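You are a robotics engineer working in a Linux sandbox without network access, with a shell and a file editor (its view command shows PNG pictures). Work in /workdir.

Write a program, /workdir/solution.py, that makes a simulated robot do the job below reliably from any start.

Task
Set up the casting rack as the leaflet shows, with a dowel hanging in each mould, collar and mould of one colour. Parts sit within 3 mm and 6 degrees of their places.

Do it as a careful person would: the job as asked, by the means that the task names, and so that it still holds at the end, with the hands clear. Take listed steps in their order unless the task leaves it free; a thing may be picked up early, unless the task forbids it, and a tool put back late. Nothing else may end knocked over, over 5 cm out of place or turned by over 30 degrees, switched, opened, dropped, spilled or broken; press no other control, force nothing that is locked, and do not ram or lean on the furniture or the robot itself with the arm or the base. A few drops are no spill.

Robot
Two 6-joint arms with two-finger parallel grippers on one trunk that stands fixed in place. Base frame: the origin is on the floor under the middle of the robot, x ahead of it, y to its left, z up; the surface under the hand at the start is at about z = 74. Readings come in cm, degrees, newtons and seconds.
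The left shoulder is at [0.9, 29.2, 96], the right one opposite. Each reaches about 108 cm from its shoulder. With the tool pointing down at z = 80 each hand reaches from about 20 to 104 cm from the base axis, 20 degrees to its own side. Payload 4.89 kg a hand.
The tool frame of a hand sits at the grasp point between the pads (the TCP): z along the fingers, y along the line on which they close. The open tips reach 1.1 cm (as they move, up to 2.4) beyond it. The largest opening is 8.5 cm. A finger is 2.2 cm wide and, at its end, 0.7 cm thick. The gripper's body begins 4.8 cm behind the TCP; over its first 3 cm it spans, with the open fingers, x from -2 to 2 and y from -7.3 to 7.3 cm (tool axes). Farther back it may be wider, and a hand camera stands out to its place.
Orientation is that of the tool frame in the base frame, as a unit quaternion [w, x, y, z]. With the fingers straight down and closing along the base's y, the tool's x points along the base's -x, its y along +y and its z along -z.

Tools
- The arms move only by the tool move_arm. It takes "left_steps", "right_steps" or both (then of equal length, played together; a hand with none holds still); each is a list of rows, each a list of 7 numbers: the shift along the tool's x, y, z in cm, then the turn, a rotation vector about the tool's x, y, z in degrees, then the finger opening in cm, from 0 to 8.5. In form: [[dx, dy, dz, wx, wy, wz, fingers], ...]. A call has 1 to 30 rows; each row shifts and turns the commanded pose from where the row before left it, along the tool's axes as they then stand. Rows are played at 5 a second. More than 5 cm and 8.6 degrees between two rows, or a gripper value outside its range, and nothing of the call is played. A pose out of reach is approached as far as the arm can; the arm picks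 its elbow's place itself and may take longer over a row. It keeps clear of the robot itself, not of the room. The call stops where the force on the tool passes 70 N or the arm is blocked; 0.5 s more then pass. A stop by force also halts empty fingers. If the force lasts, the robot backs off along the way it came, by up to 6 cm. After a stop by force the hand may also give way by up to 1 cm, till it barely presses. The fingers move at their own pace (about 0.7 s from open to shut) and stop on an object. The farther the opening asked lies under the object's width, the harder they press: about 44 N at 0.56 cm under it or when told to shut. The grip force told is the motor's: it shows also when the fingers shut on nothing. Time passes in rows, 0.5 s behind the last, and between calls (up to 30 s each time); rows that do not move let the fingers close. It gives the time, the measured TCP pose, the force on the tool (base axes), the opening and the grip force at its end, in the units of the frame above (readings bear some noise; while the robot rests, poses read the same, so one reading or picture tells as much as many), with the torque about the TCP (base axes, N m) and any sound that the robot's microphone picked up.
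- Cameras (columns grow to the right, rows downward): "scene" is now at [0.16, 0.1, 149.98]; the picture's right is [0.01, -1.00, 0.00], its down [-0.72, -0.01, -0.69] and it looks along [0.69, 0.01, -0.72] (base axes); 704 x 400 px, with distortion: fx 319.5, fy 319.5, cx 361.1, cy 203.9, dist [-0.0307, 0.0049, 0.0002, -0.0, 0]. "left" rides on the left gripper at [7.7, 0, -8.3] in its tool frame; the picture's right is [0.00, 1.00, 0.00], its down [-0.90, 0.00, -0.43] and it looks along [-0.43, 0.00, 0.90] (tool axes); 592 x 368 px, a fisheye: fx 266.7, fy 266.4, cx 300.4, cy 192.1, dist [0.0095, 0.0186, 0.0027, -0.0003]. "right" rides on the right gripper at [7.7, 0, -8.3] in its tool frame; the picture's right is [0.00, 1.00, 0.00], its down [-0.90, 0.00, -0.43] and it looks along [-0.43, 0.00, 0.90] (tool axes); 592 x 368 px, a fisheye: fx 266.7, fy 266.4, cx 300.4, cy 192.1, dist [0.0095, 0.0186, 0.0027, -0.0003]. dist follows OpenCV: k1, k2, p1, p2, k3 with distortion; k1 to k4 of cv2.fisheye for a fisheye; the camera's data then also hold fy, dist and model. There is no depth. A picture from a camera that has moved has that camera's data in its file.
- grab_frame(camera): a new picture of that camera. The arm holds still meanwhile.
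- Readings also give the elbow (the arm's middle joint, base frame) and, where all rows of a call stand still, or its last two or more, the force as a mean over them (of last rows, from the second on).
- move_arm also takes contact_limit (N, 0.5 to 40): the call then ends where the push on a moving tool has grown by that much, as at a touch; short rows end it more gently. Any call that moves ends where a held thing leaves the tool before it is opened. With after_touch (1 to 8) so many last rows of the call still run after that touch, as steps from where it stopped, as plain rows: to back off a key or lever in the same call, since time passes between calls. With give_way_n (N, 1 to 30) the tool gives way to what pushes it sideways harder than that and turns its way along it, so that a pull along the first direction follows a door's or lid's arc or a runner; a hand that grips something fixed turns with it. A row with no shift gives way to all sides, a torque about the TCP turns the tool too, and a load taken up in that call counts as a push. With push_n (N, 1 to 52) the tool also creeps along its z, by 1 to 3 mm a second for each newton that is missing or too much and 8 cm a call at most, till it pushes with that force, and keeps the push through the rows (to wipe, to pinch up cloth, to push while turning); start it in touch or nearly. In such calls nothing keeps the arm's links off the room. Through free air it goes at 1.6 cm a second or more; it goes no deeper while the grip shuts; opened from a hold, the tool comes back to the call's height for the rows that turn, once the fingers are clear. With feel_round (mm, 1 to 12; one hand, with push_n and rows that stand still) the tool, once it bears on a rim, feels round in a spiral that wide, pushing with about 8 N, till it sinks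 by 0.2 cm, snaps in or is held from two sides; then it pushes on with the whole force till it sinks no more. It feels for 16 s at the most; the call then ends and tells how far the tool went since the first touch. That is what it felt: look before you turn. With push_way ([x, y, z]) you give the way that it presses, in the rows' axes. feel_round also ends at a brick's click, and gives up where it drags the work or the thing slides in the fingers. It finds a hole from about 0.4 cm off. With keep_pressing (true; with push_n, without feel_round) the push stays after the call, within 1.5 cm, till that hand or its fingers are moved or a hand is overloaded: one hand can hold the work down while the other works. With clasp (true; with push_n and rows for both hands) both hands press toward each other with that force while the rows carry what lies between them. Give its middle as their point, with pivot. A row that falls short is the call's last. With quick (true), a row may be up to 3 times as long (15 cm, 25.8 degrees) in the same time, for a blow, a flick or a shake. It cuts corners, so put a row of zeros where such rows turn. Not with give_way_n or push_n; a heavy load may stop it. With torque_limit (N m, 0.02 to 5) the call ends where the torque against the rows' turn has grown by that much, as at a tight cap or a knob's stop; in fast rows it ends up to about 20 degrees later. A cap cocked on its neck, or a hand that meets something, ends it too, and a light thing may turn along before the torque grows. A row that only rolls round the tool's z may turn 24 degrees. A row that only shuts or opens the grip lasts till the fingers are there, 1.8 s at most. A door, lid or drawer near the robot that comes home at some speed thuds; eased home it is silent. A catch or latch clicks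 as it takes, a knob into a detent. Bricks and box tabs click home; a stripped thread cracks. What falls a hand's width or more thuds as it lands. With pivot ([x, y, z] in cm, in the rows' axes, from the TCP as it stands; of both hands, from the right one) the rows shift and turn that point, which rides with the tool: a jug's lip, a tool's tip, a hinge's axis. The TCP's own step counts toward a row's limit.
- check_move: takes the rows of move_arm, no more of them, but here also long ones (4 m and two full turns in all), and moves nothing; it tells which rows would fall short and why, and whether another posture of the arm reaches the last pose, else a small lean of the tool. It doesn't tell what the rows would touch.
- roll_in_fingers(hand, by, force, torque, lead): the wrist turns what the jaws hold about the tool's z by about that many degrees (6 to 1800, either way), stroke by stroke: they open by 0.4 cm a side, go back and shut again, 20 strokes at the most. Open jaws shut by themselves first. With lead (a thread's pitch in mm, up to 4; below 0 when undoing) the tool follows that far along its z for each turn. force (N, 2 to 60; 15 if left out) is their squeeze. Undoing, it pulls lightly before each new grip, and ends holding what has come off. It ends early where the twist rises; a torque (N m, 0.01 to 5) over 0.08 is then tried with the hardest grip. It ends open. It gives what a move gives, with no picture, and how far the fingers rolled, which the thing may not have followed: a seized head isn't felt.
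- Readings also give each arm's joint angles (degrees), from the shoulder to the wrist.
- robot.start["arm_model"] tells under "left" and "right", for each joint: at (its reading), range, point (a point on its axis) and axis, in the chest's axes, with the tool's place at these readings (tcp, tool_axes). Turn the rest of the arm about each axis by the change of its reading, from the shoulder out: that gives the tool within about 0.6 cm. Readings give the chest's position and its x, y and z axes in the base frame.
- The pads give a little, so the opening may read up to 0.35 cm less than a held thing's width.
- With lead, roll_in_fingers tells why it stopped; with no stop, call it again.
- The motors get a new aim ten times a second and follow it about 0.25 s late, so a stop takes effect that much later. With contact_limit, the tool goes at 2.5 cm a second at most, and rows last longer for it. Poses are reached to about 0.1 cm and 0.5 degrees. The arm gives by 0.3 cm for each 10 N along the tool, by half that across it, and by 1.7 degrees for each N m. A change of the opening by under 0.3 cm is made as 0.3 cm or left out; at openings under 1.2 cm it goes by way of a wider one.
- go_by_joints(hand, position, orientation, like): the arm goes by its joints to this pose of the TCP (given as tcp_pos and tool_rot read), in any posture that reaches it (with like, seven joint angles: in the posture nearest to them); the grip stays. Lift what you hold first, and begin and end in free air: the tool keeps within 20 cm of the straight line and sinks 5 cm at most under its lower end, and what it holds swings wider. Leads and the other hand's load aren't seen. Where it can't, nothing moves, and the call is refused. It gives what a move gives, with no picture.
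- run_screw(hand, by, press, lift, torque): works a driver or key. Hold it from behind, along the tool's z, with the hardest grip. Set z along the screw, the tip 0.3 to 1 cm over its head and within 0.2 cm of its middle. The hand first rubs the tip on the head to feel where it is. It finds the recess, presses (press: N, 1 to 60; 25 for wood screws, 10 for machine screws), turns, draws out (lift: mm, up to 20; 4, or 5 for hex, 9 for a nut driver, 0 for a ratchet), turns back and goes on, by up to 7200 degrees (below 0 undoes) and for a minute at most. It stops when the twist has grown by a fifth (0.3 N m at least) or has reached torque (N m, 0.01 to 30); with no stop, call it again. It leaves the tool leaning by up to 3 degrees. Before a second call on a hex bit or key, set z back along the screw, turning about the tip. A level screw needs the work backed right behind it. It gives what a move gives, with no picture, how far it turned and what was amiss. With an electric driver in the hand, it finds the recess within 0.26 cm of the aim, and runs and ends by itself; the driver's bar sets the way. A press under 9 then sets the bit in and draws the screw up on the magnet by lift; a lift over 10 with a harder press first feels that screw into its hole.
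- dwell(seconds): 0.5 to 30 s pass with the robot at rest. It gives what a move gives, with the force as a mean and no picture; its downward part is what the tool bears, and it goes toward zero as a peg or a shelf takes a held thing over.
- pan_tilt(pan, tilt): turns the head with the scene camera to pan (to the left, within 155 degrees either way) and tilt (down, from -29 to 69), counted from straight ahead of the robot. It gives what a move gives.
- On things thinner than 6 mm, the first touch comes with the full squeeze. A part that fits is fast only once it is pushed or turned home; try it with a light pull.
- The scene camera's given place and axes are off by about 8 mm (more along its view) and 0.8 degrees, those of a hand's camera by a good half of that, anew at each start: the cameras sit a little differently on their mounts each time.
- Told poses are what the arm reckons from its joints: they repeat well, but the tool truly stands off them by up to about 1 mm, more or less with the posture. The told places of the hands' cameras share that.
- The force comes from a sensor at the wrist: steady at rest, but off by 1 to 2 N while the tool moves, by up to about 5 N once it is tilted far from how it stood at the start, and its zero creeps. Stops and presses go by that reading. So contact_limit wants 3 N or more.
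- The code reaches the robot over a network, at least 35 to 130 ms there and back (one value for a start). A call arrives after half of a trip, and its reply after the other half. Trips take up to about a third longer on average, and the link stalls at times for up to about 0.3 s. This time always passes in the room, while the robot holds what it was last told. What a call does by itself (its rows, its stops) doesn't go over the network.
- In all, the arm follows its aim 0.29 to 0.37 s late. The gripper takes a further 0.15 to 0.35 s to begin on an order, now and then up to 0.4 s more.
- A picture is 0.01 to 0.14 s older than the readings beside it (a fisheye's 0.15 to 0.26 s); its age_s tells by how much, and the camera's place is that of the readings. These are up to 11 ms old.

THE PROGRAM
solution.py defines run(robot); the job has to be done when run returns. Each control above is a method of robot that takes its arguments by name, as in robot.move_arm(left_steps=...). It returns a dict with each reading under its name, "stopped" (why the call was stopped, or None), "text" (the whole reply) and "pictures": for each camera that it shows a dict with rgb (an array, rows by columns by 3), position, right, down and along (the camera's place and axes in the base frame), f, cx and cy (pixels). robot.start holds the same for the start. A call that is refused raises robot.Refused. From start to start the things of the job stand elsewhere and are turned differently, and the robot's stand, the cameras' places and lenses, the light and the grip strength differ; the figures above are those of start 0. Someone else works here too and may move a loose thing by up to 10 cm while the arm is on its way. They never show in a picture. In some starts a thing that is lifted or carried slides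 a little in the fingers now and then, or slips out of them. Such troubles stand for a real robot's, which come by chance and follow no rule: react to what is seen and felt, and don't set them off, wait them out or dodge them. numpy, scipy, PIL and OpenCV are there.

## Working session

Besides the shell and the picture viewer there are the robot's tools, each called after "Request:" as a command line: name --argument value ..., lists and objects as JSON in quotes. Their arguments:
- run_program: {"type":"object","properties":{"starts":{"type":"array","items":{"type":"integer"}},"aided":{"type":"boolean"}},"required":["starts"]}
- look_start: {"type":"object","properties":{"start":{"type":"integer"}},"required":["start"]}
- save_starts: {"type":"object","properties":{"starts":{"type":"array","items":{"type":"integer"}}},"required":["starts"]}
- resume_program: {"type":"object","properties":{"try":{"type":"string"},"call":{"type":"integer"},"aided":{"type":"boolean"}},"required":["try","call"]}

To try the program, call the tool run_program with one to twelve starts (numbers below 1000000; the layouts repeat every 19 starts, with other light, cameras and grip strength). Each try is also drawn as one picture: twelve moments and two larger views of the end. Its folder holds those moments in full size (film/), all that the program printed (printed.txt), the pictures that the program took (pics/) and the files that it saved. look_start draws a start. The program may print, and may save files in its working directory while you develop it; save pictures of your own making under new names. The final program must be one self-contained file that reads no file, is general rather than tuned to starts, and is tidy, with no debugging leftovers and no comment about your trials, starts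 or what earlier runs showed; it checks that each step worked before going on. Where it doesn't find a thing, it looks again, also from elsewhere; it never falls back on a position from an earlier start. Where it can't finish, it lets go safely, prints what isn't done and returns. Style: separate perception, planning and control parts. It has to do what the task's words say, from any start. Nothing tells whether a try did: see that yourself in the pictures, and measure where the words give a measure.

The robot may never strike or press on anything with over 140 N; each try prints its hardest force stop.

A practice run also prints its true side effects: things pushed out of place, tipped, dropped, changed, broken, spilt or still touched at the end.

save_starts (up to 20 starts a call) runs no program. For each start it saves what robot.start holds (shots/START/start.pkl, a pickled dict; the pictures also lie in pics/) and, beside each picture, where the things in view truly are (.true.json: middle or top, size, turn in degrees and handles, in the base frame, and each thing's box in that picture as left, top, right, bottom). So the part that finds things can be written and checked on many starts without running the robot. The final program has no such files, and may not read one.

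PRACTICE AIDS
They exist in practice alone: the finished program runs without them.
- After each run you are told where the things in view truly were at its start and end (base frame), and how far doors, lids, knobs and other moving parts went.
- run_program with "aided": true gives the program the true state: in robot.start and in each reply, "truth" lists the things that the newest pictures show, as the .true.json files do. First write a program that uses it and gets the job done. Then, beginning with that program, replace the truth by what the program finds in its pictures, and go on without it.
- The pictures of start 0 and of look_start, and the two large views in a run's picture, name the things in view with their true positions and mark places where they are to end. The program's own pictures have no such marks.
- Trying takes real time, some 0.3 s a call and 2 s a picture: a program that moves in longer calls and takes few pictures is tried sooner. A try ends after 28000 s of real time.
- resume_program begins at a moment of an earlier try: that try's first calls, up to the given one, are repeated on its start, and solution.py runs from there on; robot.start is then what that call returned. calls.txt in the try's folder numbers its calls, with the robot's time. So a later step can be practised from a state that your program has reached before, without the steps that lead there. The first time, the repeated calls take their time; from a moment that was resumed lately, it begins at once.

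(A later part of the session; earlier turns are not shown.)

```bash
cd /workdir; cat src/30_perception.py
```

```text
# ---------------------------------------------------------------------------
# Perception: pictures
# ---------------------------------------------------------------------------

# Each material is a stretch in the plane of log(red / green) and log(blue / green), from lit to shaded.
HUES = {
    "table": ((-0.19, 0.17), (-0.27, 0.23)),
    "grey": ((-0.10, 0.11), (-0.11, 0.15)),
    "neutral": ((0.0, 0.0), (-0.02, 0.02)),
    "pine": ((0.08, -0.19), (0.24, -0.47)),
    "board": ((0.13, -0.12), (0.20, -0.20)),
    "walnut": ((0.26, -0.23), (0.44, -0.46)),
    "lime": ((-0.14, -0.55), (-0.24, -1.5)),
    "yellow": ((0.14, -0.8), (0.28, -2.2)),
    "teal": ((-0.62, 0.03), (-2.2, 0.05)),
    "purple": ((0.18, 0.32), (0.8, 1.15)),
    "pink": ((0.40, 0.19), (1.0, 0.42)),
}
MATERIALS = list(HUES) + ["white", "unseen"]
KINDRED = {"grey": ("neutral",), "white": ("neutral",), "walnut": ("board",), "pine": ("board",)}
HUE_RANGE, HUE_STEP = 2.5, 0.01
TABLE_RGB = np.array([76.5, 95.0, 115.3], np.float32)
DARK_LEVEL, WHITE_LEVEL = 45.0, 135.0
PAINT_CONTRAST = 30.0


def hue_table():
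    """The nearest material for every pair of colour ratios."""
    axis = np.arange(-HUE_RANGE, HUE_RANGE + HUE_STEP / 2, HUE_STEP)
    grid = np.stack(np.meshgrid(axis, axis, indexing="ij"), -1)
    gaps = []
    for a, b in np.array(list(HUES.values())):
        share = np.clip((grid - a) @ (b - a) / np.dot(b - a, b - a), 0, 1)
        gaps.append(np.linalg.norm(grid - a - share[..., None] * (b - a), axis=-1))
    return np.argmin(gaps, axis=0).astype(np.uint8)


HUE_TABLE = hue_table()


def painted_as(labels, colour):
    """Which labels a thing of this colour may show, in shade or in light thrown back by its surroundings."""
    return np.isin(labels, [MATERIALS.index(material) for material in (colour,) + KINDRED.get(colour, ())])


def sample(image, pixels, mode=cv2.INTER_LINEAR):
    """The image's values at a two-dimensional array of pixel positions."""
    return cv2.remap(image, pixels.astype(np.float32), None, mode, borderMode=cv2.BORDER_REPLICATE)


class Camera:
    """A hand camera: how it sits off its told mount, and how it renders the table's blue."""

    def __init__(self):
        self.error = Pose()
        self.table_rgb = None

    def balance(self, image):
        """The picture scaled so that the table has its reference colour."""
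        pixels = image[::3, ::3].reshape(-1, 3)
        first = self.table_rgb is None
        if first:
            blueness = np.log((pixels[:, 2] + 5) / (pixels[:, 0] + 5))
            bluish = (pixels[:, 1] > pixels[:, 0]) & (pixels[:, 2] > 1.08 * pixels[:, 1]) & (pixels[:, 1] > 40)
            chosen = pixels[bluish & (blueness > 0.24)]
            self.table_rgb = np.median(chosen, axis=0) if len(chosen) > 200 else TABLE_RGB
        table = pixels[classify(pixels * TABLE_RGB / self.table_rgb) == MATERIALS.index("table")]
        if len(table) > 0.06 * len(pixels):
            seen = np.median(table, axis=0)
            cast = self.table_rgb / self.table_rgb[1]
            self.table_rgb = seen[1] * (cast + (1.0 if first else 0.15) * (seen / seen[1] - cast))
        return image * (TABLE_RGB / self.table_rgb).astype(np.float32)


def classify(image):
    logs = np.log(image + 8)
    red, blue = [np.round((np.clip(logs[..., k] - logs[..., 1], -HUE_RANGE, HUE_RANGE) + HUE_RANGE) / HUE_STEP)
                 .astype(int) for k in (0, 2)]
    labels = HUE_TABLE[red, blue]
    pale = np.isin(labels, [MATERIALS.index("neutral"), MATERIALS.index("grey")])
    labels[pale & (image[..., 1] > WHITE_LEVEL)] = MATERIALS.index("white")
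    dull = np.isin(labels, [MATERIALS.index(material) for material in ("table", "neutral", "board", "pine")])
    labels[dull & (image[..., 1] < DARK_LEVEL)] = MATERIALS.index("grey")
    return labels


class View:
    """One picture of a hand's fisheye camera, with its gradients and its materials."""

    LENS_CIRCLE = 1.08

    def __init__(self, picture, camera, opening):
        u, _, vt = np.linalg.svd(np.stack([picture["right"], picture["down"], picture["along"]], 1))
        self.told = Pose(picture["position"], u @ vt)
        self.tool = self.told * CAMERA_MOUNT.inverse()
        self.camera, self.opening = camera, opening
        self.fingers = Body(plain("fingers", *finger_solids(opening)), self.tool)
        self.focal = np.array([picture["f"], picture["fy"]], float)
        self.centre = np.array([picture["cx"], picture["cy"]], float)
        self.distortion = np.array(picture["dist"], float)
        raw = np.asarray(picture["rgb"], np.float32)
        self.size = np.array(raw.shape[1::-1])
        self.image = camera.balance(cv2.GaussianBlur(raw, (0, 0), 0.6))
        self.labels = classify(cv2.GaussianBlur(self.image, (0, 0), 0.9))
        self.gx = cv2.Sobel(self.image, cv2.CV_32F, 1, 0, ksize=3) / 8
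        self.gy = cv2.Sobel(self.image, cv2.CV_32F, 0, 1, ksize=3) / 8
        tensor = np.stack([(a * b).sum(-1) for a, b in ((self.gx, self.gx), (self.gx, self.gy), (self.gy, self.gy))], -1)
        tensor = cv2.GaussianBlur(tensor, (0, 0), 0.8)
        self.edginess = tensor / (tensor[..., :1] + tensor[..., 2:] + 25.0)
        self.masks = {}

    @property
    def pose(self):
        return self.told * self.camera.error

    def project(self, points):
        local = self.pose.to_local(points)
        side = np.hypot(local[..., 0], local[..., 1]) + 1e-9
        angle = np.arctan2(side, local[..., 2])
        bent = angle * np.polyval(np.r_[self.distortion[::-1], 1.0], angle ** 2)
        return local[..., :2] * (bent / side)[..., None] * self.focal + self.centre

    def shows(self, points, bodies=(), margin=0.25):
        """Which points lie in the picture, hidden neither by the fingers nor by these bodies."""
        pixels, eye = self.project(points), self.pose.p
        shown = (pixels > 4).all(1) & (pixels < self.size - 5).all(1)
        shown &= np.linalg.norm((pixels - self.centre) / self.focal, axis=1) < self.LENS_CIRCLE
        for body in [self.fingers, *bodies]:
            shown &= ~body.hides(points, eye, margin)
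        return shown

    def materials(self, points, bodies=()):
        columns, rows = self.project(points).round().clip(0, self.size - 1).astype(int).T
        return np.where(self.shows(points, bodies, 0.1), self.labels[rows, columns], MATERIALS.index("unseen"))

    def outline(self, body, others):
        """The visible edge samples of a body: points in its own frame, their pixels and the edges' normals there."""
        eye = body.pose.to_local(self.pose.p)
        edges = body.shape.edges(eye)
        lifted = edges[:, :3] + 0.25 * unit(eye - edges[:, :3])
        shown = self.shows(body.pose.to_world(lifted), others, 0.15) & (edges[:, 2] > body.hidden_below)
        for solid in body.shape.solids:
            shown &= ~solid.hides(lifted, eye, -0.02)
        points, tangents = edges[shown, :3], edges[shown, 3:]
        pixels = self.project(body.pose.to_world(points))
        along = unit(self.project(body.pose.to_world(points + 0.01 * tangents)) - pixels)
        return points, pixels, along[:, ::-1] * (1, -1)

    def paint_mask(self, materials):
        """How much each pixel shows one of these materials, and the gradients of that."""
        if materials not in self.masks:
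            shown = np.isin(self.labels, [MATERIALS.index(material) for material in materials]).astype(np.float32)
            mask = cv2.GaussianBlur(shown, (0, 0), 0.7)
            self.masks[materials] = np.dstack([cv2.dilate(mask, np.ones((3, 3)))]
                                              + [cv2.Sobel(mask, cv2.CV_32F, *axis) / 8 for axis in ((1, 0), (0, 1))])
        return self.masks[materials]

    def nearest_edges(self, pixels, normals, reach, materials=()):
        """For each sample the offset along its normal to the likeliest edge, and a weight from 0 to 1.

        With materials, edges beside one of them are preferred, and their border counts as an edge even in shade.
        """
        steps = np.arange(-reach - 0.5, reach + 0.51, 0.5)
        slope = paint = 0
        for aside in (-1, 0, 1):
            spots = (pixels + aside * normals[:, ::-1] * (-1, 1))[:, None] + steps[:, None] * normals[:, None]
            slope = slope + sum(sample(gradient, spots, cv2.INTER_CUBIC) * normals[:, k, None, None]
                                for k, gradient in enumerate((self.gx, self.gy))) / 3
            if materials:
                paint = paint + sample(self.paint_mask(materials), spots) / 3
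        strength = np.linalg.norm(slope, axis=2)
        own = np.ones(strength.shape)
        if materials:
            strength = np.hypot(strength, PAINT_CONTRAST * (paint[..., 1:] * normals[:, None]).sum(2))
            own = 0.35 + 0.65 * (2 * paint[..., 0]).clip(0, 1) ** 2
        before, here, after = strength[:, :-2], strength[:, 1:-1], strength[:, 2:]
        merit = ((here >= before) & (here > after)) * np.sqrt(here) * own[:, 1:-1] * np.exp(-(steps[1:-1] / reach) ** 2)
        best = np.arange(len(pixels)), merit.argmax(1)
        bend = np.minimum(before[best] - 2 * here[best] + after[best], -1e-6)
        offsets = steps[1:-1][best[1]] + np.clip(0.25 * (before[best] - after[best]) / bend, -0.5, 0.5)
        return offsets, (merit[best] > 0) * np.clip((here[best] - 1.0) / 4.0, 0, 1)


# ---------------------------------------------------------------------------
# Perception: fitting the parts' edges to the pictures
# ---------------------------------------------------------------------------

PIXEL_NOISE = 0.8
FINE = (3, 2, 1.5, 1.5)
COARSE = (6, 4, 3, 2, 1.5, 1.5)
WIDE = (16, 14, 12, 10, 8, 6, 4, 3, 2, 2)
ON_TABLE = np.array([1.0, 1.0, 0, 0, 0, 10.0])

Evidence = namedtuple("Evidence", "edges paint count")


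def adjust(apply, spread, body, views, others, reaches):
    """Finds the step for apply() that lays the body's edges on those of the pictures.

    spread is how far each component of the step is expected to go; components with none stay at zero.
    """
    free = np.flatnonzero(spread)
    prior = np.diag(1 / spread[free] ** 2)
    step = np.zeros(len(spread))
    for reach in reaches:
        apply(step)
        matches = []
        for view in views:
            points, pixels, normals = view.outline(body, others)
            if len(points):
                matches.append((view, points, pixels, normals, *view.nearest_edges(pixels, normals, reach, body.materials)))
        if not matches:
            break
        offsets, trust = [np.concatenate([match[k] for match in matches]) for k in (4, 5)]
        slopes = []
        for k in free:
            apply(step + 1e-3 * np.eye(len(step))[k])
            slopes.append(np.concatenate([((view.project(body.pose.to_world(points)) - pixels) * normals).sum(1)
                                          for view, points, pixels, normals, _, _ in matches]) / 1e-3)
        slopes = np.stack(slopes, 1)
        change = np.zeros(len(free))
        for scale in (0.6 * reach, 0.35 * reach, 0.3 * reach):
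            weights = trust / (1 + ((offsets - slopes @ change) / scale) ** 2) / PIXEL_NOISE ** 2
            change = np.linalg.solve(slopes.T @ (slopes * weights[:, None]) + prior,
                                     slopes.T @ (weights * offsets) - prior @ step[free])
        step[free] += change
    apply(step)
    return step


def fit(body, views, others, spread, reaches=FINE, pivot=None):
    """A copy of the body, moved onto its edges. The freedom is given in the pivot's axes (the table's if none)."""
    pivot = pivot or Pose(body.middle)
    moved, carried = body.at(body.pose), pivot.inverse() * body.pose

    def apply(step):
        moved.pose = pivot.nudged(step) * carried

    adjust(apply, np.asarray(spread, float), moved, views, others, reaches)
    return moved


def evidence(body, views, others):
    """The shares of the body's visible edges and paint that the pictures bear out, and the count of edge samples."""
    hits, paint = [np.zeros(0)], [np.zeros(0)]
    for view in views:
        _, pixels, normals = view.outline(body, others)
        if len(pixels):
            tolerance = 0.55 + 0.05 * view.focal[0] / max(10, np.linalg.norm(body.middle - view.pose.p))
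            offsets, trust = view.nearest_edges(pixels, normals, 2, body.materials)
            hits.append(np.minimum(1, 2 * trust) * (np.abs(offsets) < tolerance))
        found = view.materials(body.pose.to_world(body.shape.painted), others)
        paint.append(painted_as(found[found != MATERIALS.index("unseen")], body.colour))
    hits, paint = np.concatenate(hits), np.concatenate(paint)
    return Evidence(hits.sum() / (len(hits) + 3), (paint.sum() + 0.5) / (len(paint) + 1), len(hits))


def convincing(found, edges=0.55):
    return found.count >= 20 and found.edges > edges and found.paint > 0.3


def scan(body, poses, shifts, views, others, paint_weight=0.4):
    """A copy of the body at the one of these poses, plus one of these shifts, that suits the pictures best."""
    best, best_score = body, -np.inf
    for pose in poses:
        trial = body.at(pose)
        edge_sum, edge_count, paint_sum, paint_count = np.zeros(len(shifts)), 10, 0, 2
        for view in views:
            points, _, normals = view.outline(trial, others)
            if len(points):
                tensor = sample(view.edginess, view.project(pose.to_world(points) + shifts[:, None]))
                across = np.stack([normals[:, 0] ** 2 - 0.3, 2 * normals.prod(1), normals[:, 1] ** 2 - 0.3], 1)
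                edge_sum, edge_count = edge_sum + (tensor * across).sum((1, 2)), edge_count + len(points)
            painted = pose.to_world(body.shape.painted)
            painted = painted[view.shows(painted, others, 0.1)]
            if len(painted):
                found = sample(view.labels, view.project(painted + shifts[:, None]), cv2.INTER_NEAREST)
                paint_sum = paint_sum + painted_as(found, body.colour).sum(1)
                paint_count += len(painted)
        scores = edge_sum / edge_count + paint_weight * paint_sum / paint_count
        if scores.max() > best_score:
            best, best_score = body.at(pose.shifted(shifts[scores.argmax()])), scores.max()
    return best


def swings(body, pivot, angles):
    """The body's poses when it is swung about the pivot's y by each of these angles."""
    return [pivot * Pose(R=about(EY, angle)) * pivot.inverse() * body.pose for angle in angles]


def swung_to_band(dowel, view, pivot):
    """The dowel, swung so that the top of its red band lies where the view shows it; its flanks can't tell that."""
    facing = 0.3 * unit(dowel.pose.to_local(view.pose.p) * (1, 1, 0))
    heights = np.arange(-1.85, 1.9, 0.1)
    poses = swings(dowel, pivot, np.arange(-30, 30, 0.1))
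    points = np.array([pose.to_world(facing + (BAND_TOP + heights[:, None]) * EZ) for pose in poses])
    red, green, _ = sample(view.image, view.project(points)).transpose(2, 0, 1)
    contrast = -2 * (((red - green) / (red + 10)).clip(0.05) * np.sign(heights)).mean(1)
    stretches, count = ndimage.label(contrast > 0.15)
    best = (contrast * (stretches == 1)).argmax()
    log("   band", round(best / 10 - 30, 1), round(contrast[best], 2))  # dev
    askance = angle_between(view.pose.p - points[best, 0], poses[best].R[:, 2]) > 10
    return dowel.at(poses[best]) if count and askance and view.shows(points[best]).all() else dowel


def shift_grid(a, b, reach, spacing):
    steps = np.arange(-reach, reach + spacing / 2, spacing)
    return np.array([i * a + j * b for i in steps for j in steps])


def turned(body, degrees):
    """The body's pose, turned about the vertical through its middle."""
    middle = body.middle
    return Pose(middle, about(EZ, degrees)) * body.pose.shifted(-middle)


def best_views(body, views, others, count):
    """Those of the views that show the most of the body from nearest."""
    def worth(view):
        return len(view.outline(body, others)[0]) / np.linalg.norm(view.pose.p - body.middle) ** 1.5

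    return sorted(views, key=worth, reverse=True)[:count]


def calibrate(base, cameras, views):
    """Fits the base's place and the cameras' mounts together. Returns the base."""
    first, errors = base.pose, [camera.error for camera in cameras]
    moved = base.at(first)

    def apply(step):
        moved.pose = first.nudged(step[:6])
        for k, camera in enumerate(cameras):
            camera.error = errors[k].nudged(step[6 * k + 6:6 * k + 12])

    spread = np.r_[ON_TABLE, np.tile([0.6, 0.6, 0.6, 0.5, 0.5, 0.5], len(cameras))]
    adjust(apply, spread, moved, views, (), WIDE)
    return moved


# ---------------------------------------------------------------------------
# Perception: searching the table
# ---------------------------------------------------------------------------

class Chart:
    """What several views show in level slices over an area, on a grid."""

    CELL = 0.5

    def __init__(self, views, low, high):
        self.views = views
        self.origin = np.array(low, float)
        axes = [np.arange(a, b, self.CELL) for a, b in zip(low, high)]
        self.cells = np.stack(np.meshgrid(*axes, indexing="ij"), -1)
        self.slices = {}

    def slice(self, height):
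        """For each view the material that it shows at each cell, and how much that counts."""
        points = np.dstack([self.cells, np.full(self.cells.shape[:2], TABLE_Z + height)])
        layers = self.slices.setdefault(height, [])
        for view in self.views[len(layers):]:
            found = view.materials(points.reshape(-1, 3)).reshape(points.shape[:2])
            nearness = (30 / np.linalg.norm(points - view.pose.p, axis=-1)) ** 2
            layers.append((found, (found != MATERIALS.index("unseen")) * nearness))
        return layers

    def share(self, material, height):
        layers = self.slice(round(height, 1))
        hits = sum((labels == MATERIALS.index(material)) * weight for labels, weight in layers)
        return (hits / (sum(weight for _, weight in layers) + 0.05)).astype(np.float32)

    def spots(self, shape, colour, rest, yaws, allowed, count):
        """Likely poses of a shape that rests so: where its sections show its colour and their surroundings don't."""
        heights = rest.to_world(shape.painted)[:, 2]
        heights = np.unique(np.round(np.percentile(heights, (15, 50, 85)), 1))
        patch = self.patch(shape.radius + 2)
        shares = [self.share(colour, height) for height in heights]
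        poses = [Pose(R=about(EZ, yaw)) * rest for yaw in yaws]
        scores = np.zeros((len(poses),) + self.cells.shape[:2])
        for score, pose in zip(scores, poses):
            for height, share in zip(heights, shares):
                score += standing_out(share, shape.distance(pose.to_local(patch + (height - 0.1) * EZ))) / len(heights)
        best = scores.max(0) * allowed
        return [poses[scores[:, i, j].argmax()].shifted(np.r_[self.cells[i, j], TABLE_Z])
                for i, j in peaks(best, count)]

    def knobs(self, colour, radius, heights, allowed, count):
        """Likely places, at any of these heights, of a small thing of this colour."""
        gap = np.linalg.norm(self.patch(radius + 2), axis=-1) - radius
        scores = np.array([standing_out(self.share(colour, height), gap) * allowed for height in heights])
        return [np.r_[self.cells[i, j], TABLE_Z + heights[k]] for k, i, j in peaks(scores, count)]

    def patch(self, radius):
        """The cells round the origin, as far as this radius."""
        steps = self.CELL * np.arange(-int(radius / self.CELL), int(radius / self.CELL) + 1)
        return np.stack(np.meshgrid(steps, steps, [0.0], indexing="ij"), -1)[:, :, 0]


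def standing_out(share, gap):
    """At each cell, how much more of a material shows in a section than round it; gap is the distance from that."""
    inside, around = gap < 0.05, (gap > 0.4) & (gap < 1.5)
    return cv2.filter2D(share, -1, (inside / max(inside.sum(), 1) - 0.7 * around / around.sum()).astype(np.float32))


def peaks(scores, count):
    """The indices of the highest summits."""
    found = np.argwhere((scores == ndimage.maximum_filter(scores, 7)) & (scores > 0.12))
    return sorted(map(tuple, found), key=lambda cell: -scores[cell])[:count]


def dowels_from(collar, colour, views, count):
    """Dowels with their collar at this place, pointing in the ways that best suit the wood and the red band."""
    ranks = np.arange(4000) + 0.5
    tilts, yaws = np.arccos(1 - 2 * ranks / len(ranks)), np.pi * (1 + 5 ** 0.5) * ranks
    attitudes = Rotation.from_euler("ZY", np.c_[yaws, tilts]).as_matrix()
    heights = np.arange(0.5, COLLAR_FOOT, 1.0)
    points = collar + attitudes[:, None, :, 2] * (heights - COLLAR_MIDDLE)[:, None]
    scores = np.where(points[:, 0, 2] > TABLE_Z - 0.3, 0.0, -np.inf)
    for view in views:
        found = view.materials(points.reshape(-1, 3)).reshape(len(attitudes), -1)
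        scores += np.where(heights < BAND_TOP, 3 * painted_as(found, "pink"), painted_as(found, "pine")).sum(1)
    for _ in range(count):
        attitude = attitudes[scores.argmax()]
        yield Body(DOWEL, Pose(collar - COLLAR_MIDDLE * attitude[:, 2], attitude), colour)
        scores[attitudes[:, :, 2] @ attitude[:, 2] > 0.97] = -np.inf


class Clutter:
    """The wooden stands and rests, carved out of the views and kept as a field of distances."""

    LAYERS = 9

    def __init__(self, chart, allowed, bodies):
        self.origin = np.r_[chart.origin, TABLE_Z]
        taken = allowed & (chart.share("table", 0.0) < 0.5)
        volume = np.zeros(taken.shape + (self.LAYERS + 8,), bool)
        for layer in range(self.LAYERS):
            cells = chart.cells[taken]
            if not len(cells):
                break
            points = np.c_[cells, np.full(len(cells), TABLE_Z + layer * Chart.CELL)]
            found = np.array([view.materials(points, bodies) for view in chart.views])
            seen = found != MATERIALS.index("unseen")
            solid = seen & (found != MATERIALS.index("table")) & (found != MATERIALS.index("grey"))
            taken[taken] = solid.sum(0) > 0.85 * seen.sum(0)
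            volume[..., layer] = taken = ndimage.binary_opening(taken, np.ones((2, 2)))
        volume[0, 0, 0] = True
        self.gaps = ((ndimage.distance_transform_edt(~volume) - 0.5) * Chart.CELL).astype(np.float32)

    def distance(self, points):
        cells = np.moveaxis((points - self.origin) / Chart.CELL, -1, 0)
        return ndimage.map_coordinates(self.gaps, cells, order=1, mode="nearest")


def resting(shape, attitude, lift=0.0):
    """The pose of a shape that lies in this attitude on a level plane, with its middle over the origin."""
    middle = attitude @ shape.middle
    return Pose((-middle[0], -middle[1], lift - (shape.skin @ attitude.T)[:, 2].min()), attitude)


def find_table(chart):
    """The blue table top as its pose and its half sizes, with x pointing away from the robot."""
    blue = ndimage.binary_opening(chart.share("table", 0.0) > 0.5, iterations=2)
    regions, count = ndimage.label(ndimage.binary_dilation(blue, iterations=4))
    if not count:
        return None
    cells = chart.cells[blue & (regions == 1 + np.bincount(regions[regions > 0] - 1).argmax())]
    frame = Pose.flat(0, 0, TABLE_Z, wrap(cv2.minAreaRect(cells.astype(np.float32))[2], 90))
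    low, high = np.percentile(cells @ frame.R[:2, :2], (0.1, 99.9), axis=0)
    return frame * Pose(np.r_[(low + high) / 2, 0]), (high - low) / 2 + Chart.CELL


def read_labels(base, views):
    """The colour of the label at each station of the base, and how clearly the least clear one shows."""
    votes = np.zeros((len(STATIONS), len(COLOURS)))
    for station, x in enumerate(RACK_MIDDLE + STATIONS):
        points = base.pose.to_world(line((x - 1.5, LABEL_Y, BASE_TOP), (x + 1.5, LABEL_Y, BASE_TOP), 6)[:, :3])
        found = np.concatenate([view.materials(points) for view in views])
        found = found[found != MATERIALS.index("unseen")]
        votes[station] = [(found == MATERIALS.index(colour)).sum() / max(len(found), 1) for colour in COLOURS]
    stations = np.arange(len(STATIONS))
    order = max(itertools.permutations(stations), key=lambda order: votes[stations, order].sum())
    return [COLOURS[k] for k in order], votes[stations, order].min()


def find_base(chart):
    """The base's rough pose, from cameras that need not be calibrated yet."""
    best, best_score = None, 0.0
    everywhere = np.ones(chart.cells.shape[:2])
    for pose in chart.spots(BASE, "pine", resting(BASE, STANDING), np.arange(0, 180, 3), everywhere, 3):
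        for half_turn in (0, 180):
            base = Body(BASE, pose * Pose.flat(0, 0, 0, half_turn), "pine")
            score = 0
            for view in best_views(base, chart.views, (), 2):
                seen = scan(base, [turned(base, a) for a in (-3, 0, 3)], shift_grid(EX, EY, 2.0, 0.4), [view], ())
                score += read_labels(seen, [view])[1] + evidence(seen, [view], ()).paint
            if score > best_score:
                best, best_score = base, score
    return best if best_score > 1.2 else None


def find_leaflet(chart, base):
    """The leaflet, which leans back from a line behind the base."""
    behind = base.pose.to_local(np.dstack([chart.cells, np.zeros(chart.cells.shape[:2])]))[..., 1]
    away = np.sign(base.pose.R[0, 1])
    yaws = -90 + np.arange(-12, 12.1, 1.5)
    poses = chart.spots(LEAFLET_FOOT, "white", resting(LEAFLET_FOOT, STANDING), yaws, behind * away > 5, 1)
    if not poses:
        return None
    leaflet = Body(LEAFLET, poses[0] * Pose(R=about(EX, -LEAFLET_LEAN)))
    return fit(leaflet, best_views(leaflet, chart.views, [base], 6), [base], ON_TABLE, WIDE)
```

```bash
cd /workdir; cat dev/t21.py; cat dev/t7.py; cat dev/hook.py; ls runs | tail -30; ls shots | head -40
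```

```text
# plans each recorded state's next move, and prints the carry route: RUN...
from t7 import *
for d in sys.argv[1:]:
    print('==',d)
    for n in states(d):
        sc=load(d,n); pl=Planner(sc); t0=time.time(); seats=sc.due_seats()
        if os.environ.get('ONLY') and os.environ['ONLY'] not in seats[0].shape.name: continue
        m=pl.next_move(seats)
        if not m: print(n,'NONE',seats[0]); continue
        place,t=m; p=t.part; tool=p.pose*t.grip; t1=time.time()
        tips = tool.to_world(pad_corners(t.width))[:, 2].min(); over = p.skin[:, 2].max() + 1.5 - tips
        r1=pl.route(t.hand,tool_pose(52,48*SIDES[t.hand],30),risen(tool,max(TABLE_Z + TRAVEL_HEIGHT - tips, over)),t.opening,None)
        ld=Load(p,t.width,t.grip); target=place.target(sc.base)*Pose.flat(0,0,0,t.twist)
        e=(t.hand,risen(tool,3.6 if p.shape is DOWEL and p.standing else PARTING),(target*t.grip).shifted((place.depth+3)*EZ),t.width,ld)
        r=p.shape is DOWEL and pl.frontal_route(*e); tag='front' if r else 'direct'; r=r or pl.route(*e)
        def at(T): q=(T*t.grip.inverse()); return '(%.0f,%.0f,%.1f)'%(*(q.p-sc.base.pose.p)[:2],q.to_world(p.shape.skin)[:,2].min()-74)
        print(n,p,t.hand,'%.1f'%t.cost,t.width,waypoint(t.hand,tool)[3:].round(),'' if r1 else 'NOROUTE1',tag,r and ' '.join(at(l[0])+'..'+at(l[len(l)//2])+'..'+at(l[-1]) for l in r[1::3]),r and sum(map(len,r)),'%.1fs %.1fs'%(t1-t0,time.time()-t1),flush=True)
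# planner on fallen parts: usage RUN seed
from lib import *
import lib,gzip,re
def states(d): return sorted(int(re.findall(r'state(\d+)',f)[0]) for f in glob.glob(d+'/state*.gz'))
def load(d,n): return lib._thaw(pickle.load(gzip.open(f'{d}/state{n}.gz')),{})[0]
def simulate(sc,part):
    pl=Planner(sc); out=[]
    for step in range(4):
        seats=[s for s in sc.due_seats() if (s.shape,s.colour)==(part.shape,part.colour)][:1]
        m=pl.next_move(seats)
        if not m: return out+['NONE']
        place,t=m; p=t.part
        tool=p.pose*t.grip
        tips = tool.to_world(pad_corners(t.width))[:, 2].min(); over = p.skin[:, 2].max() + 1.5 - tips
        hover = tool.shifted(max(TABLE_Z + TRAVEL_HEIGHT - tips, over) * upward(tool))
        tag=f"{'' if p is part else '('+str(p)+')'}{t.hand[0]}{t.cost:.0f}/{angle_between(tool.R[:,2],-EZ):.0f}"
        if not pl.route(t.hand,tool_pose(52,48*SIDES[t.hand],30),hover,t.opening,None): return out+[tag,'NOROUTE-take']
        ld=Load(p,t.width,t.grip); target=place.target(sc.base)*Pose.flat(0,0,0,t.twist)
        drawn=tool.shifted((3.6 if p.shape is DOWEL and p.standing else 1.0)*upward(tool))
        h2=(target*t.grip).shifted((place.depth+3)*EZ)
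        tag+=f">{angle_between(h2.R[:,2],-EZ):.0f}{'S' if isinstance(place,Seat) else 'tilt%.0f'%target.tilt}"+(f' short{t.shortfall:.1f}' if t.shortfall>.05 else '')
        if not pl.route(t.hand,drawn,h2,t.width,ld): return out+[tag,'NOROUTE-put']
        out.append(tag); p.pose=target
        if isinstance(place,Seat): return out
    return out+['LOOP']
if __name__=='__main__':
    d=sys.argv[1]; rng=np.random.default_rng(int(sys.argv[2])); only=sys.argv[3:] 
    for n in states(d):
        sc=load(d,n); seat=sc.due_seats()[0]
        if only and not any(o in seat.shape.name for o in only): continue
        parts=sc.loose(seat.shape,seat.colour)
        if not parts: continue
        part=parts[0]
        for other in parts[1:]: other.colour='x'
        rests=[r for r in fallen_rests(part.shape) if r.to_world(part.shape.skin)[:,2].min()<1]+([resting(BAR,STANDING)] if part.shape is BAR else [])
        for _ in range(200):
            rest=rests[rng.integers(len(rests))]
            a=rng.random(); c=a*part.middle+(1-a)*(sc.base.pose*seat.place).p+rng.normal(0,5,3)
            pose=Pose.flat(c[0],c[1],TABLE_Z,rng.random()*360 if part.shape is not BAR else 90+rng.normal(0,20))*rest; b=part.at(pose)
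            if gaps(b.skin,sc.bodies(part)).min()>0.1 and sc.on_table(b.skin).all() and sc.clutter.distance(b.skin).min()>0: break
        part.pose=pose; t=time.time()
        r=simulate(sc,part)
        print(n,part,b.middle[:2].round(),'tilt',round(pose.tilt),'gap %.1f'%gaps(b.skin,[x for x in sc.bodies(part)],9).min(),r,'%.0fs'%(time.time()-t),flush=True)


# ---- development hook ----
import pickle as _pickle, time as _time, traceback as _traceback, io as _io, os as _os, json as _json
_CALLS = []
_OPT = _json.loads('''@OPT@''')
_SHAPES = {s.name: s for s in (BASE, LEVEL, JACKET, MOULD, UPRIGHT, BAR, DOWEL, LEAFLET)}
_BASE = [0]


def log(*a):
    print(f"[{len(_CALLS)}]", *a)


def ev(body, view, others):
    if not body:
        return None
    e = evidence(body, [view], others)
    return f"e{e.edges:.2f} p{e.paint:.2f} n{e.count}"


def _freeze(x, memo):
    if isinstance(x, Shape) and x.name in _SHAPES:
        return ("shape", x.name)
    if isinstance(x, (list, tuple)):
        return (type(x).__name__, [_freeze(y, memo) for y in x])
    if type(x).__name__ in ("Scene", "Body", "Pose", "Seat", "Shape", "Box", "Rod", "Clutter", "Camera"):
        if id(x) in memo:
            return ("ref", id(x))
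        memo[id(x)] = 1
        return ("obj", (id(x), type(x).__name__, {k: _freeze(v, memo) for k, v in x.__dict__.items()}))
    return ("raw", x)


def _thaw(t, memo):
    k, v = t
    if k == "shape":
        return _SHAPES[v]
    if k in ("list", "tuple"):
        return (list if k == "list" else tuple)(_thaw(y, memo) for y in v)
    if k == "ref":
        return memo[v]
    if k == "obj":
        x = memo[v[0]] = object.__new__(globals()[v[1]])
        x.__dict__.update({a: _thaw(b, memo) for a, b in v[2].items()})
        return x
    return v


def checkpoint(job):
    import gzip
    state = [job.scene] + [[a.camera, a.aim, a.asked] for a in job.arms.values()]
    _pickle.dump(_freeze(state, {}), gzip.open(f"state{len(_CALLS)}.gz", "wb", 1))


def _restore(job, path):
    import gzip
    state = _thaw(_pickle.load(gzip.open(path)), {})
    job.scene, job.planner = state[0], Planner(state[0])
    for a, (a.camera, a.aim, a.asked) in zip(job.arms.values(), state[1:]):
        pass
    for seat in itertools.chain(*job.scene.steps):
        seat.slack = np.clip(0.4 * seat.depth, 0.3, 0.6)


class _Recorder:
    def __init__(self, robot):
        self._robot, self.start, self.Refused = robot, robot.start, robot.Refused

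    def __getattr__(self, name):
        def call(**kw):
            t = _time.time()
            reply = getattr(self._robot, name)(**kw)
            kept = dict(reply, real=_time.time() - t)
            kept["pictures"] = {c: {k: v for k, v in p.items() if k != "rgb"} for c, p in reply.get("pictures", {}).items()}
            _CALLS.append((name, kw, kept))
            if name == "grab_frame":
                cv2.imwrite(f"c{len(_CALLS)}.png", np.asarray(reply["pictures"][kw["camera"]]["rgb"])[..., ::-1])
            return reply
        return call


_init, _due = Job.__init__, Scene.due_seats


def _new_init(self, robot):
    _init(self, robot)
    if _OPT.get("state"):
        _restore(self, _OPT["state"])


def _new_due(self):
    empty = [[s for s in seats if not s.part] for k, seats in enumerate(self.steps) if k not in _OPT.get("skip", [])]
    return next(filter(None, empty), [])


Job.__init__, Scene.due_seats = _new_init, _new_due
if _OPT.get("skip"):
    Job.inspect = lambda self: None
_move, _leave, _DROPS, _SEATED = Arm.move, Job.leave, list(_OPT.get("drop", [])), [0]


class _Enough(BaseException):
    pass


_RNG, _ONCE, _JOB, _put = np.random.default_rng(_OPT.get("seed", 0)), set(), [], Job.put


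def _new_put(self, arm, place, twist, shortfall=0.0):
    _JOB[:] = [self]
    part = arm.load.part
    if _OPT.get("odds") and isinstance(place, Seat) and not _DROPS:
        key = (part.shape.name, part.colour, id(place))
        if key not in _ONCE and _RNG.random() < _OPT["odds"].get(part.shape.name, 0):
            _DROPS.append((part.shape.name, _RNG.uniform(0.2, 1.0)))
        _ONCE.add(key)
    return _put(self, arm, place, twist, shortfall)


def _new_move(self, poses, touch=None):
    if self.load and _DROPS and _DROPS[0][0] in self.load.part.shape.name and len(poses) > 8 and not touch:
        _, share, lift, pitch = (_DROPS.pop(0) + (0, 0))[:4]
        if share is not None:
            after = [self.aim] * 2
            if isinstance(share, tuple):
                job = _JOB[0]
                _move(self, poses[:7])
                goal = Pose(job.scene.base.pose.p + share[:3], self.aim.R if len(share) < 4 else about(EZ, share[3]) @ self.aim.R)
                goal = goal.shifted(self.aim.p - self.load.part.pose.p if len(share) < 4 else about(EZ, share[3]) @ (self.aim.p - self.load.part.pose.p))
                _move(self, job.way(self, goal, self.opening))
                self.follow(straight(self.aim, goal, 1.0))
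                after = [self.aim] * 2
            else:
                k = max(2, int(share * len(poses)))
                self.follow(poses[:k - 2])
                after = poses[k - 2:k + 2]
            if lift:
                up = self.aim.shifted(lift * EZ)
                self.follow(straight(self.aim, up) + straight(up, Pose(up.p, about(EY, -pitch) @ up.R)))
                after = [self.aim] * 2
            part, asked, grip, self.load = self.load.part, self.asked, self.load.grip, None
            log("DROP", part, share if isinstance(share, tuple) else round(share, 2), part.middle.round(1))
            self.asked = asked + SQUEEZE + 0.5
            self.follow(after)
            part.pose = self.aim * grip.inverse()
            self.asked, self.dropped = asked, part
            self.follow([self.aim] * 2)
            if lift:
                self.follow(straight(self.aim, up.shifted(6 * EZ)))
            raise Setback(f"the {part} slipped out of the fingers")
    return _move(self, poses, touch)


Job.put = _new_put
if _OPT.get("odds"):
    MOST_SETBACKS = 45


def _new_leave(self, arm, place, shortfall):
    _leave(self, arm, place, shortfall)
    _SEATED[0] += isinstance(place, Seat)
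    if _SEATED[0] >= _OPT.get("seats", 999):
        raise _Enough()


Arm.move, Job.leave = _new_move, _new_leave
exec(_OPT.get("exec", ""))
_run = run


def run(robot):
    global _RNG
    _RNG = np.random.default_rng(int(abs(sum(robot.start["left_tcp_pos"])) * 100) + _OPT.get("seed", 0))
    t = _time.time()
    try:
        _run(_Recorder(robot))
    except _Enough:
        print("Stopped: enough")
    except Exception:
        print(_traceback.format_exc())
    finally:
        _pickle.dump((dict({k: v for k, v in robot.start.items() if k != "pictures"}, opt=_OPT), _CALLS), open("calls.pkl", "wb"))
        print("real time", round(_time.time() - t), "cpu", round(_time.process_time()), "calls", len(_CALLS))
005_start4
005_start5
006_start0
007_start0
008_start0
009_start0
010_start5
011_start1
012_start21
012_start22
012_start23
013_start25
013_start26
013_start27
013_start28
014_start27
015_start27
016_start27
017_start27
018_start27
019_start27
020_start29
020_start30
020_start31
021_start30
022_start0
023_start30
024_start30
025_start32
025_start33
0
1
10
11
12
13
14
15
16
17
18
2
3
4
5
6
7
8
9
```

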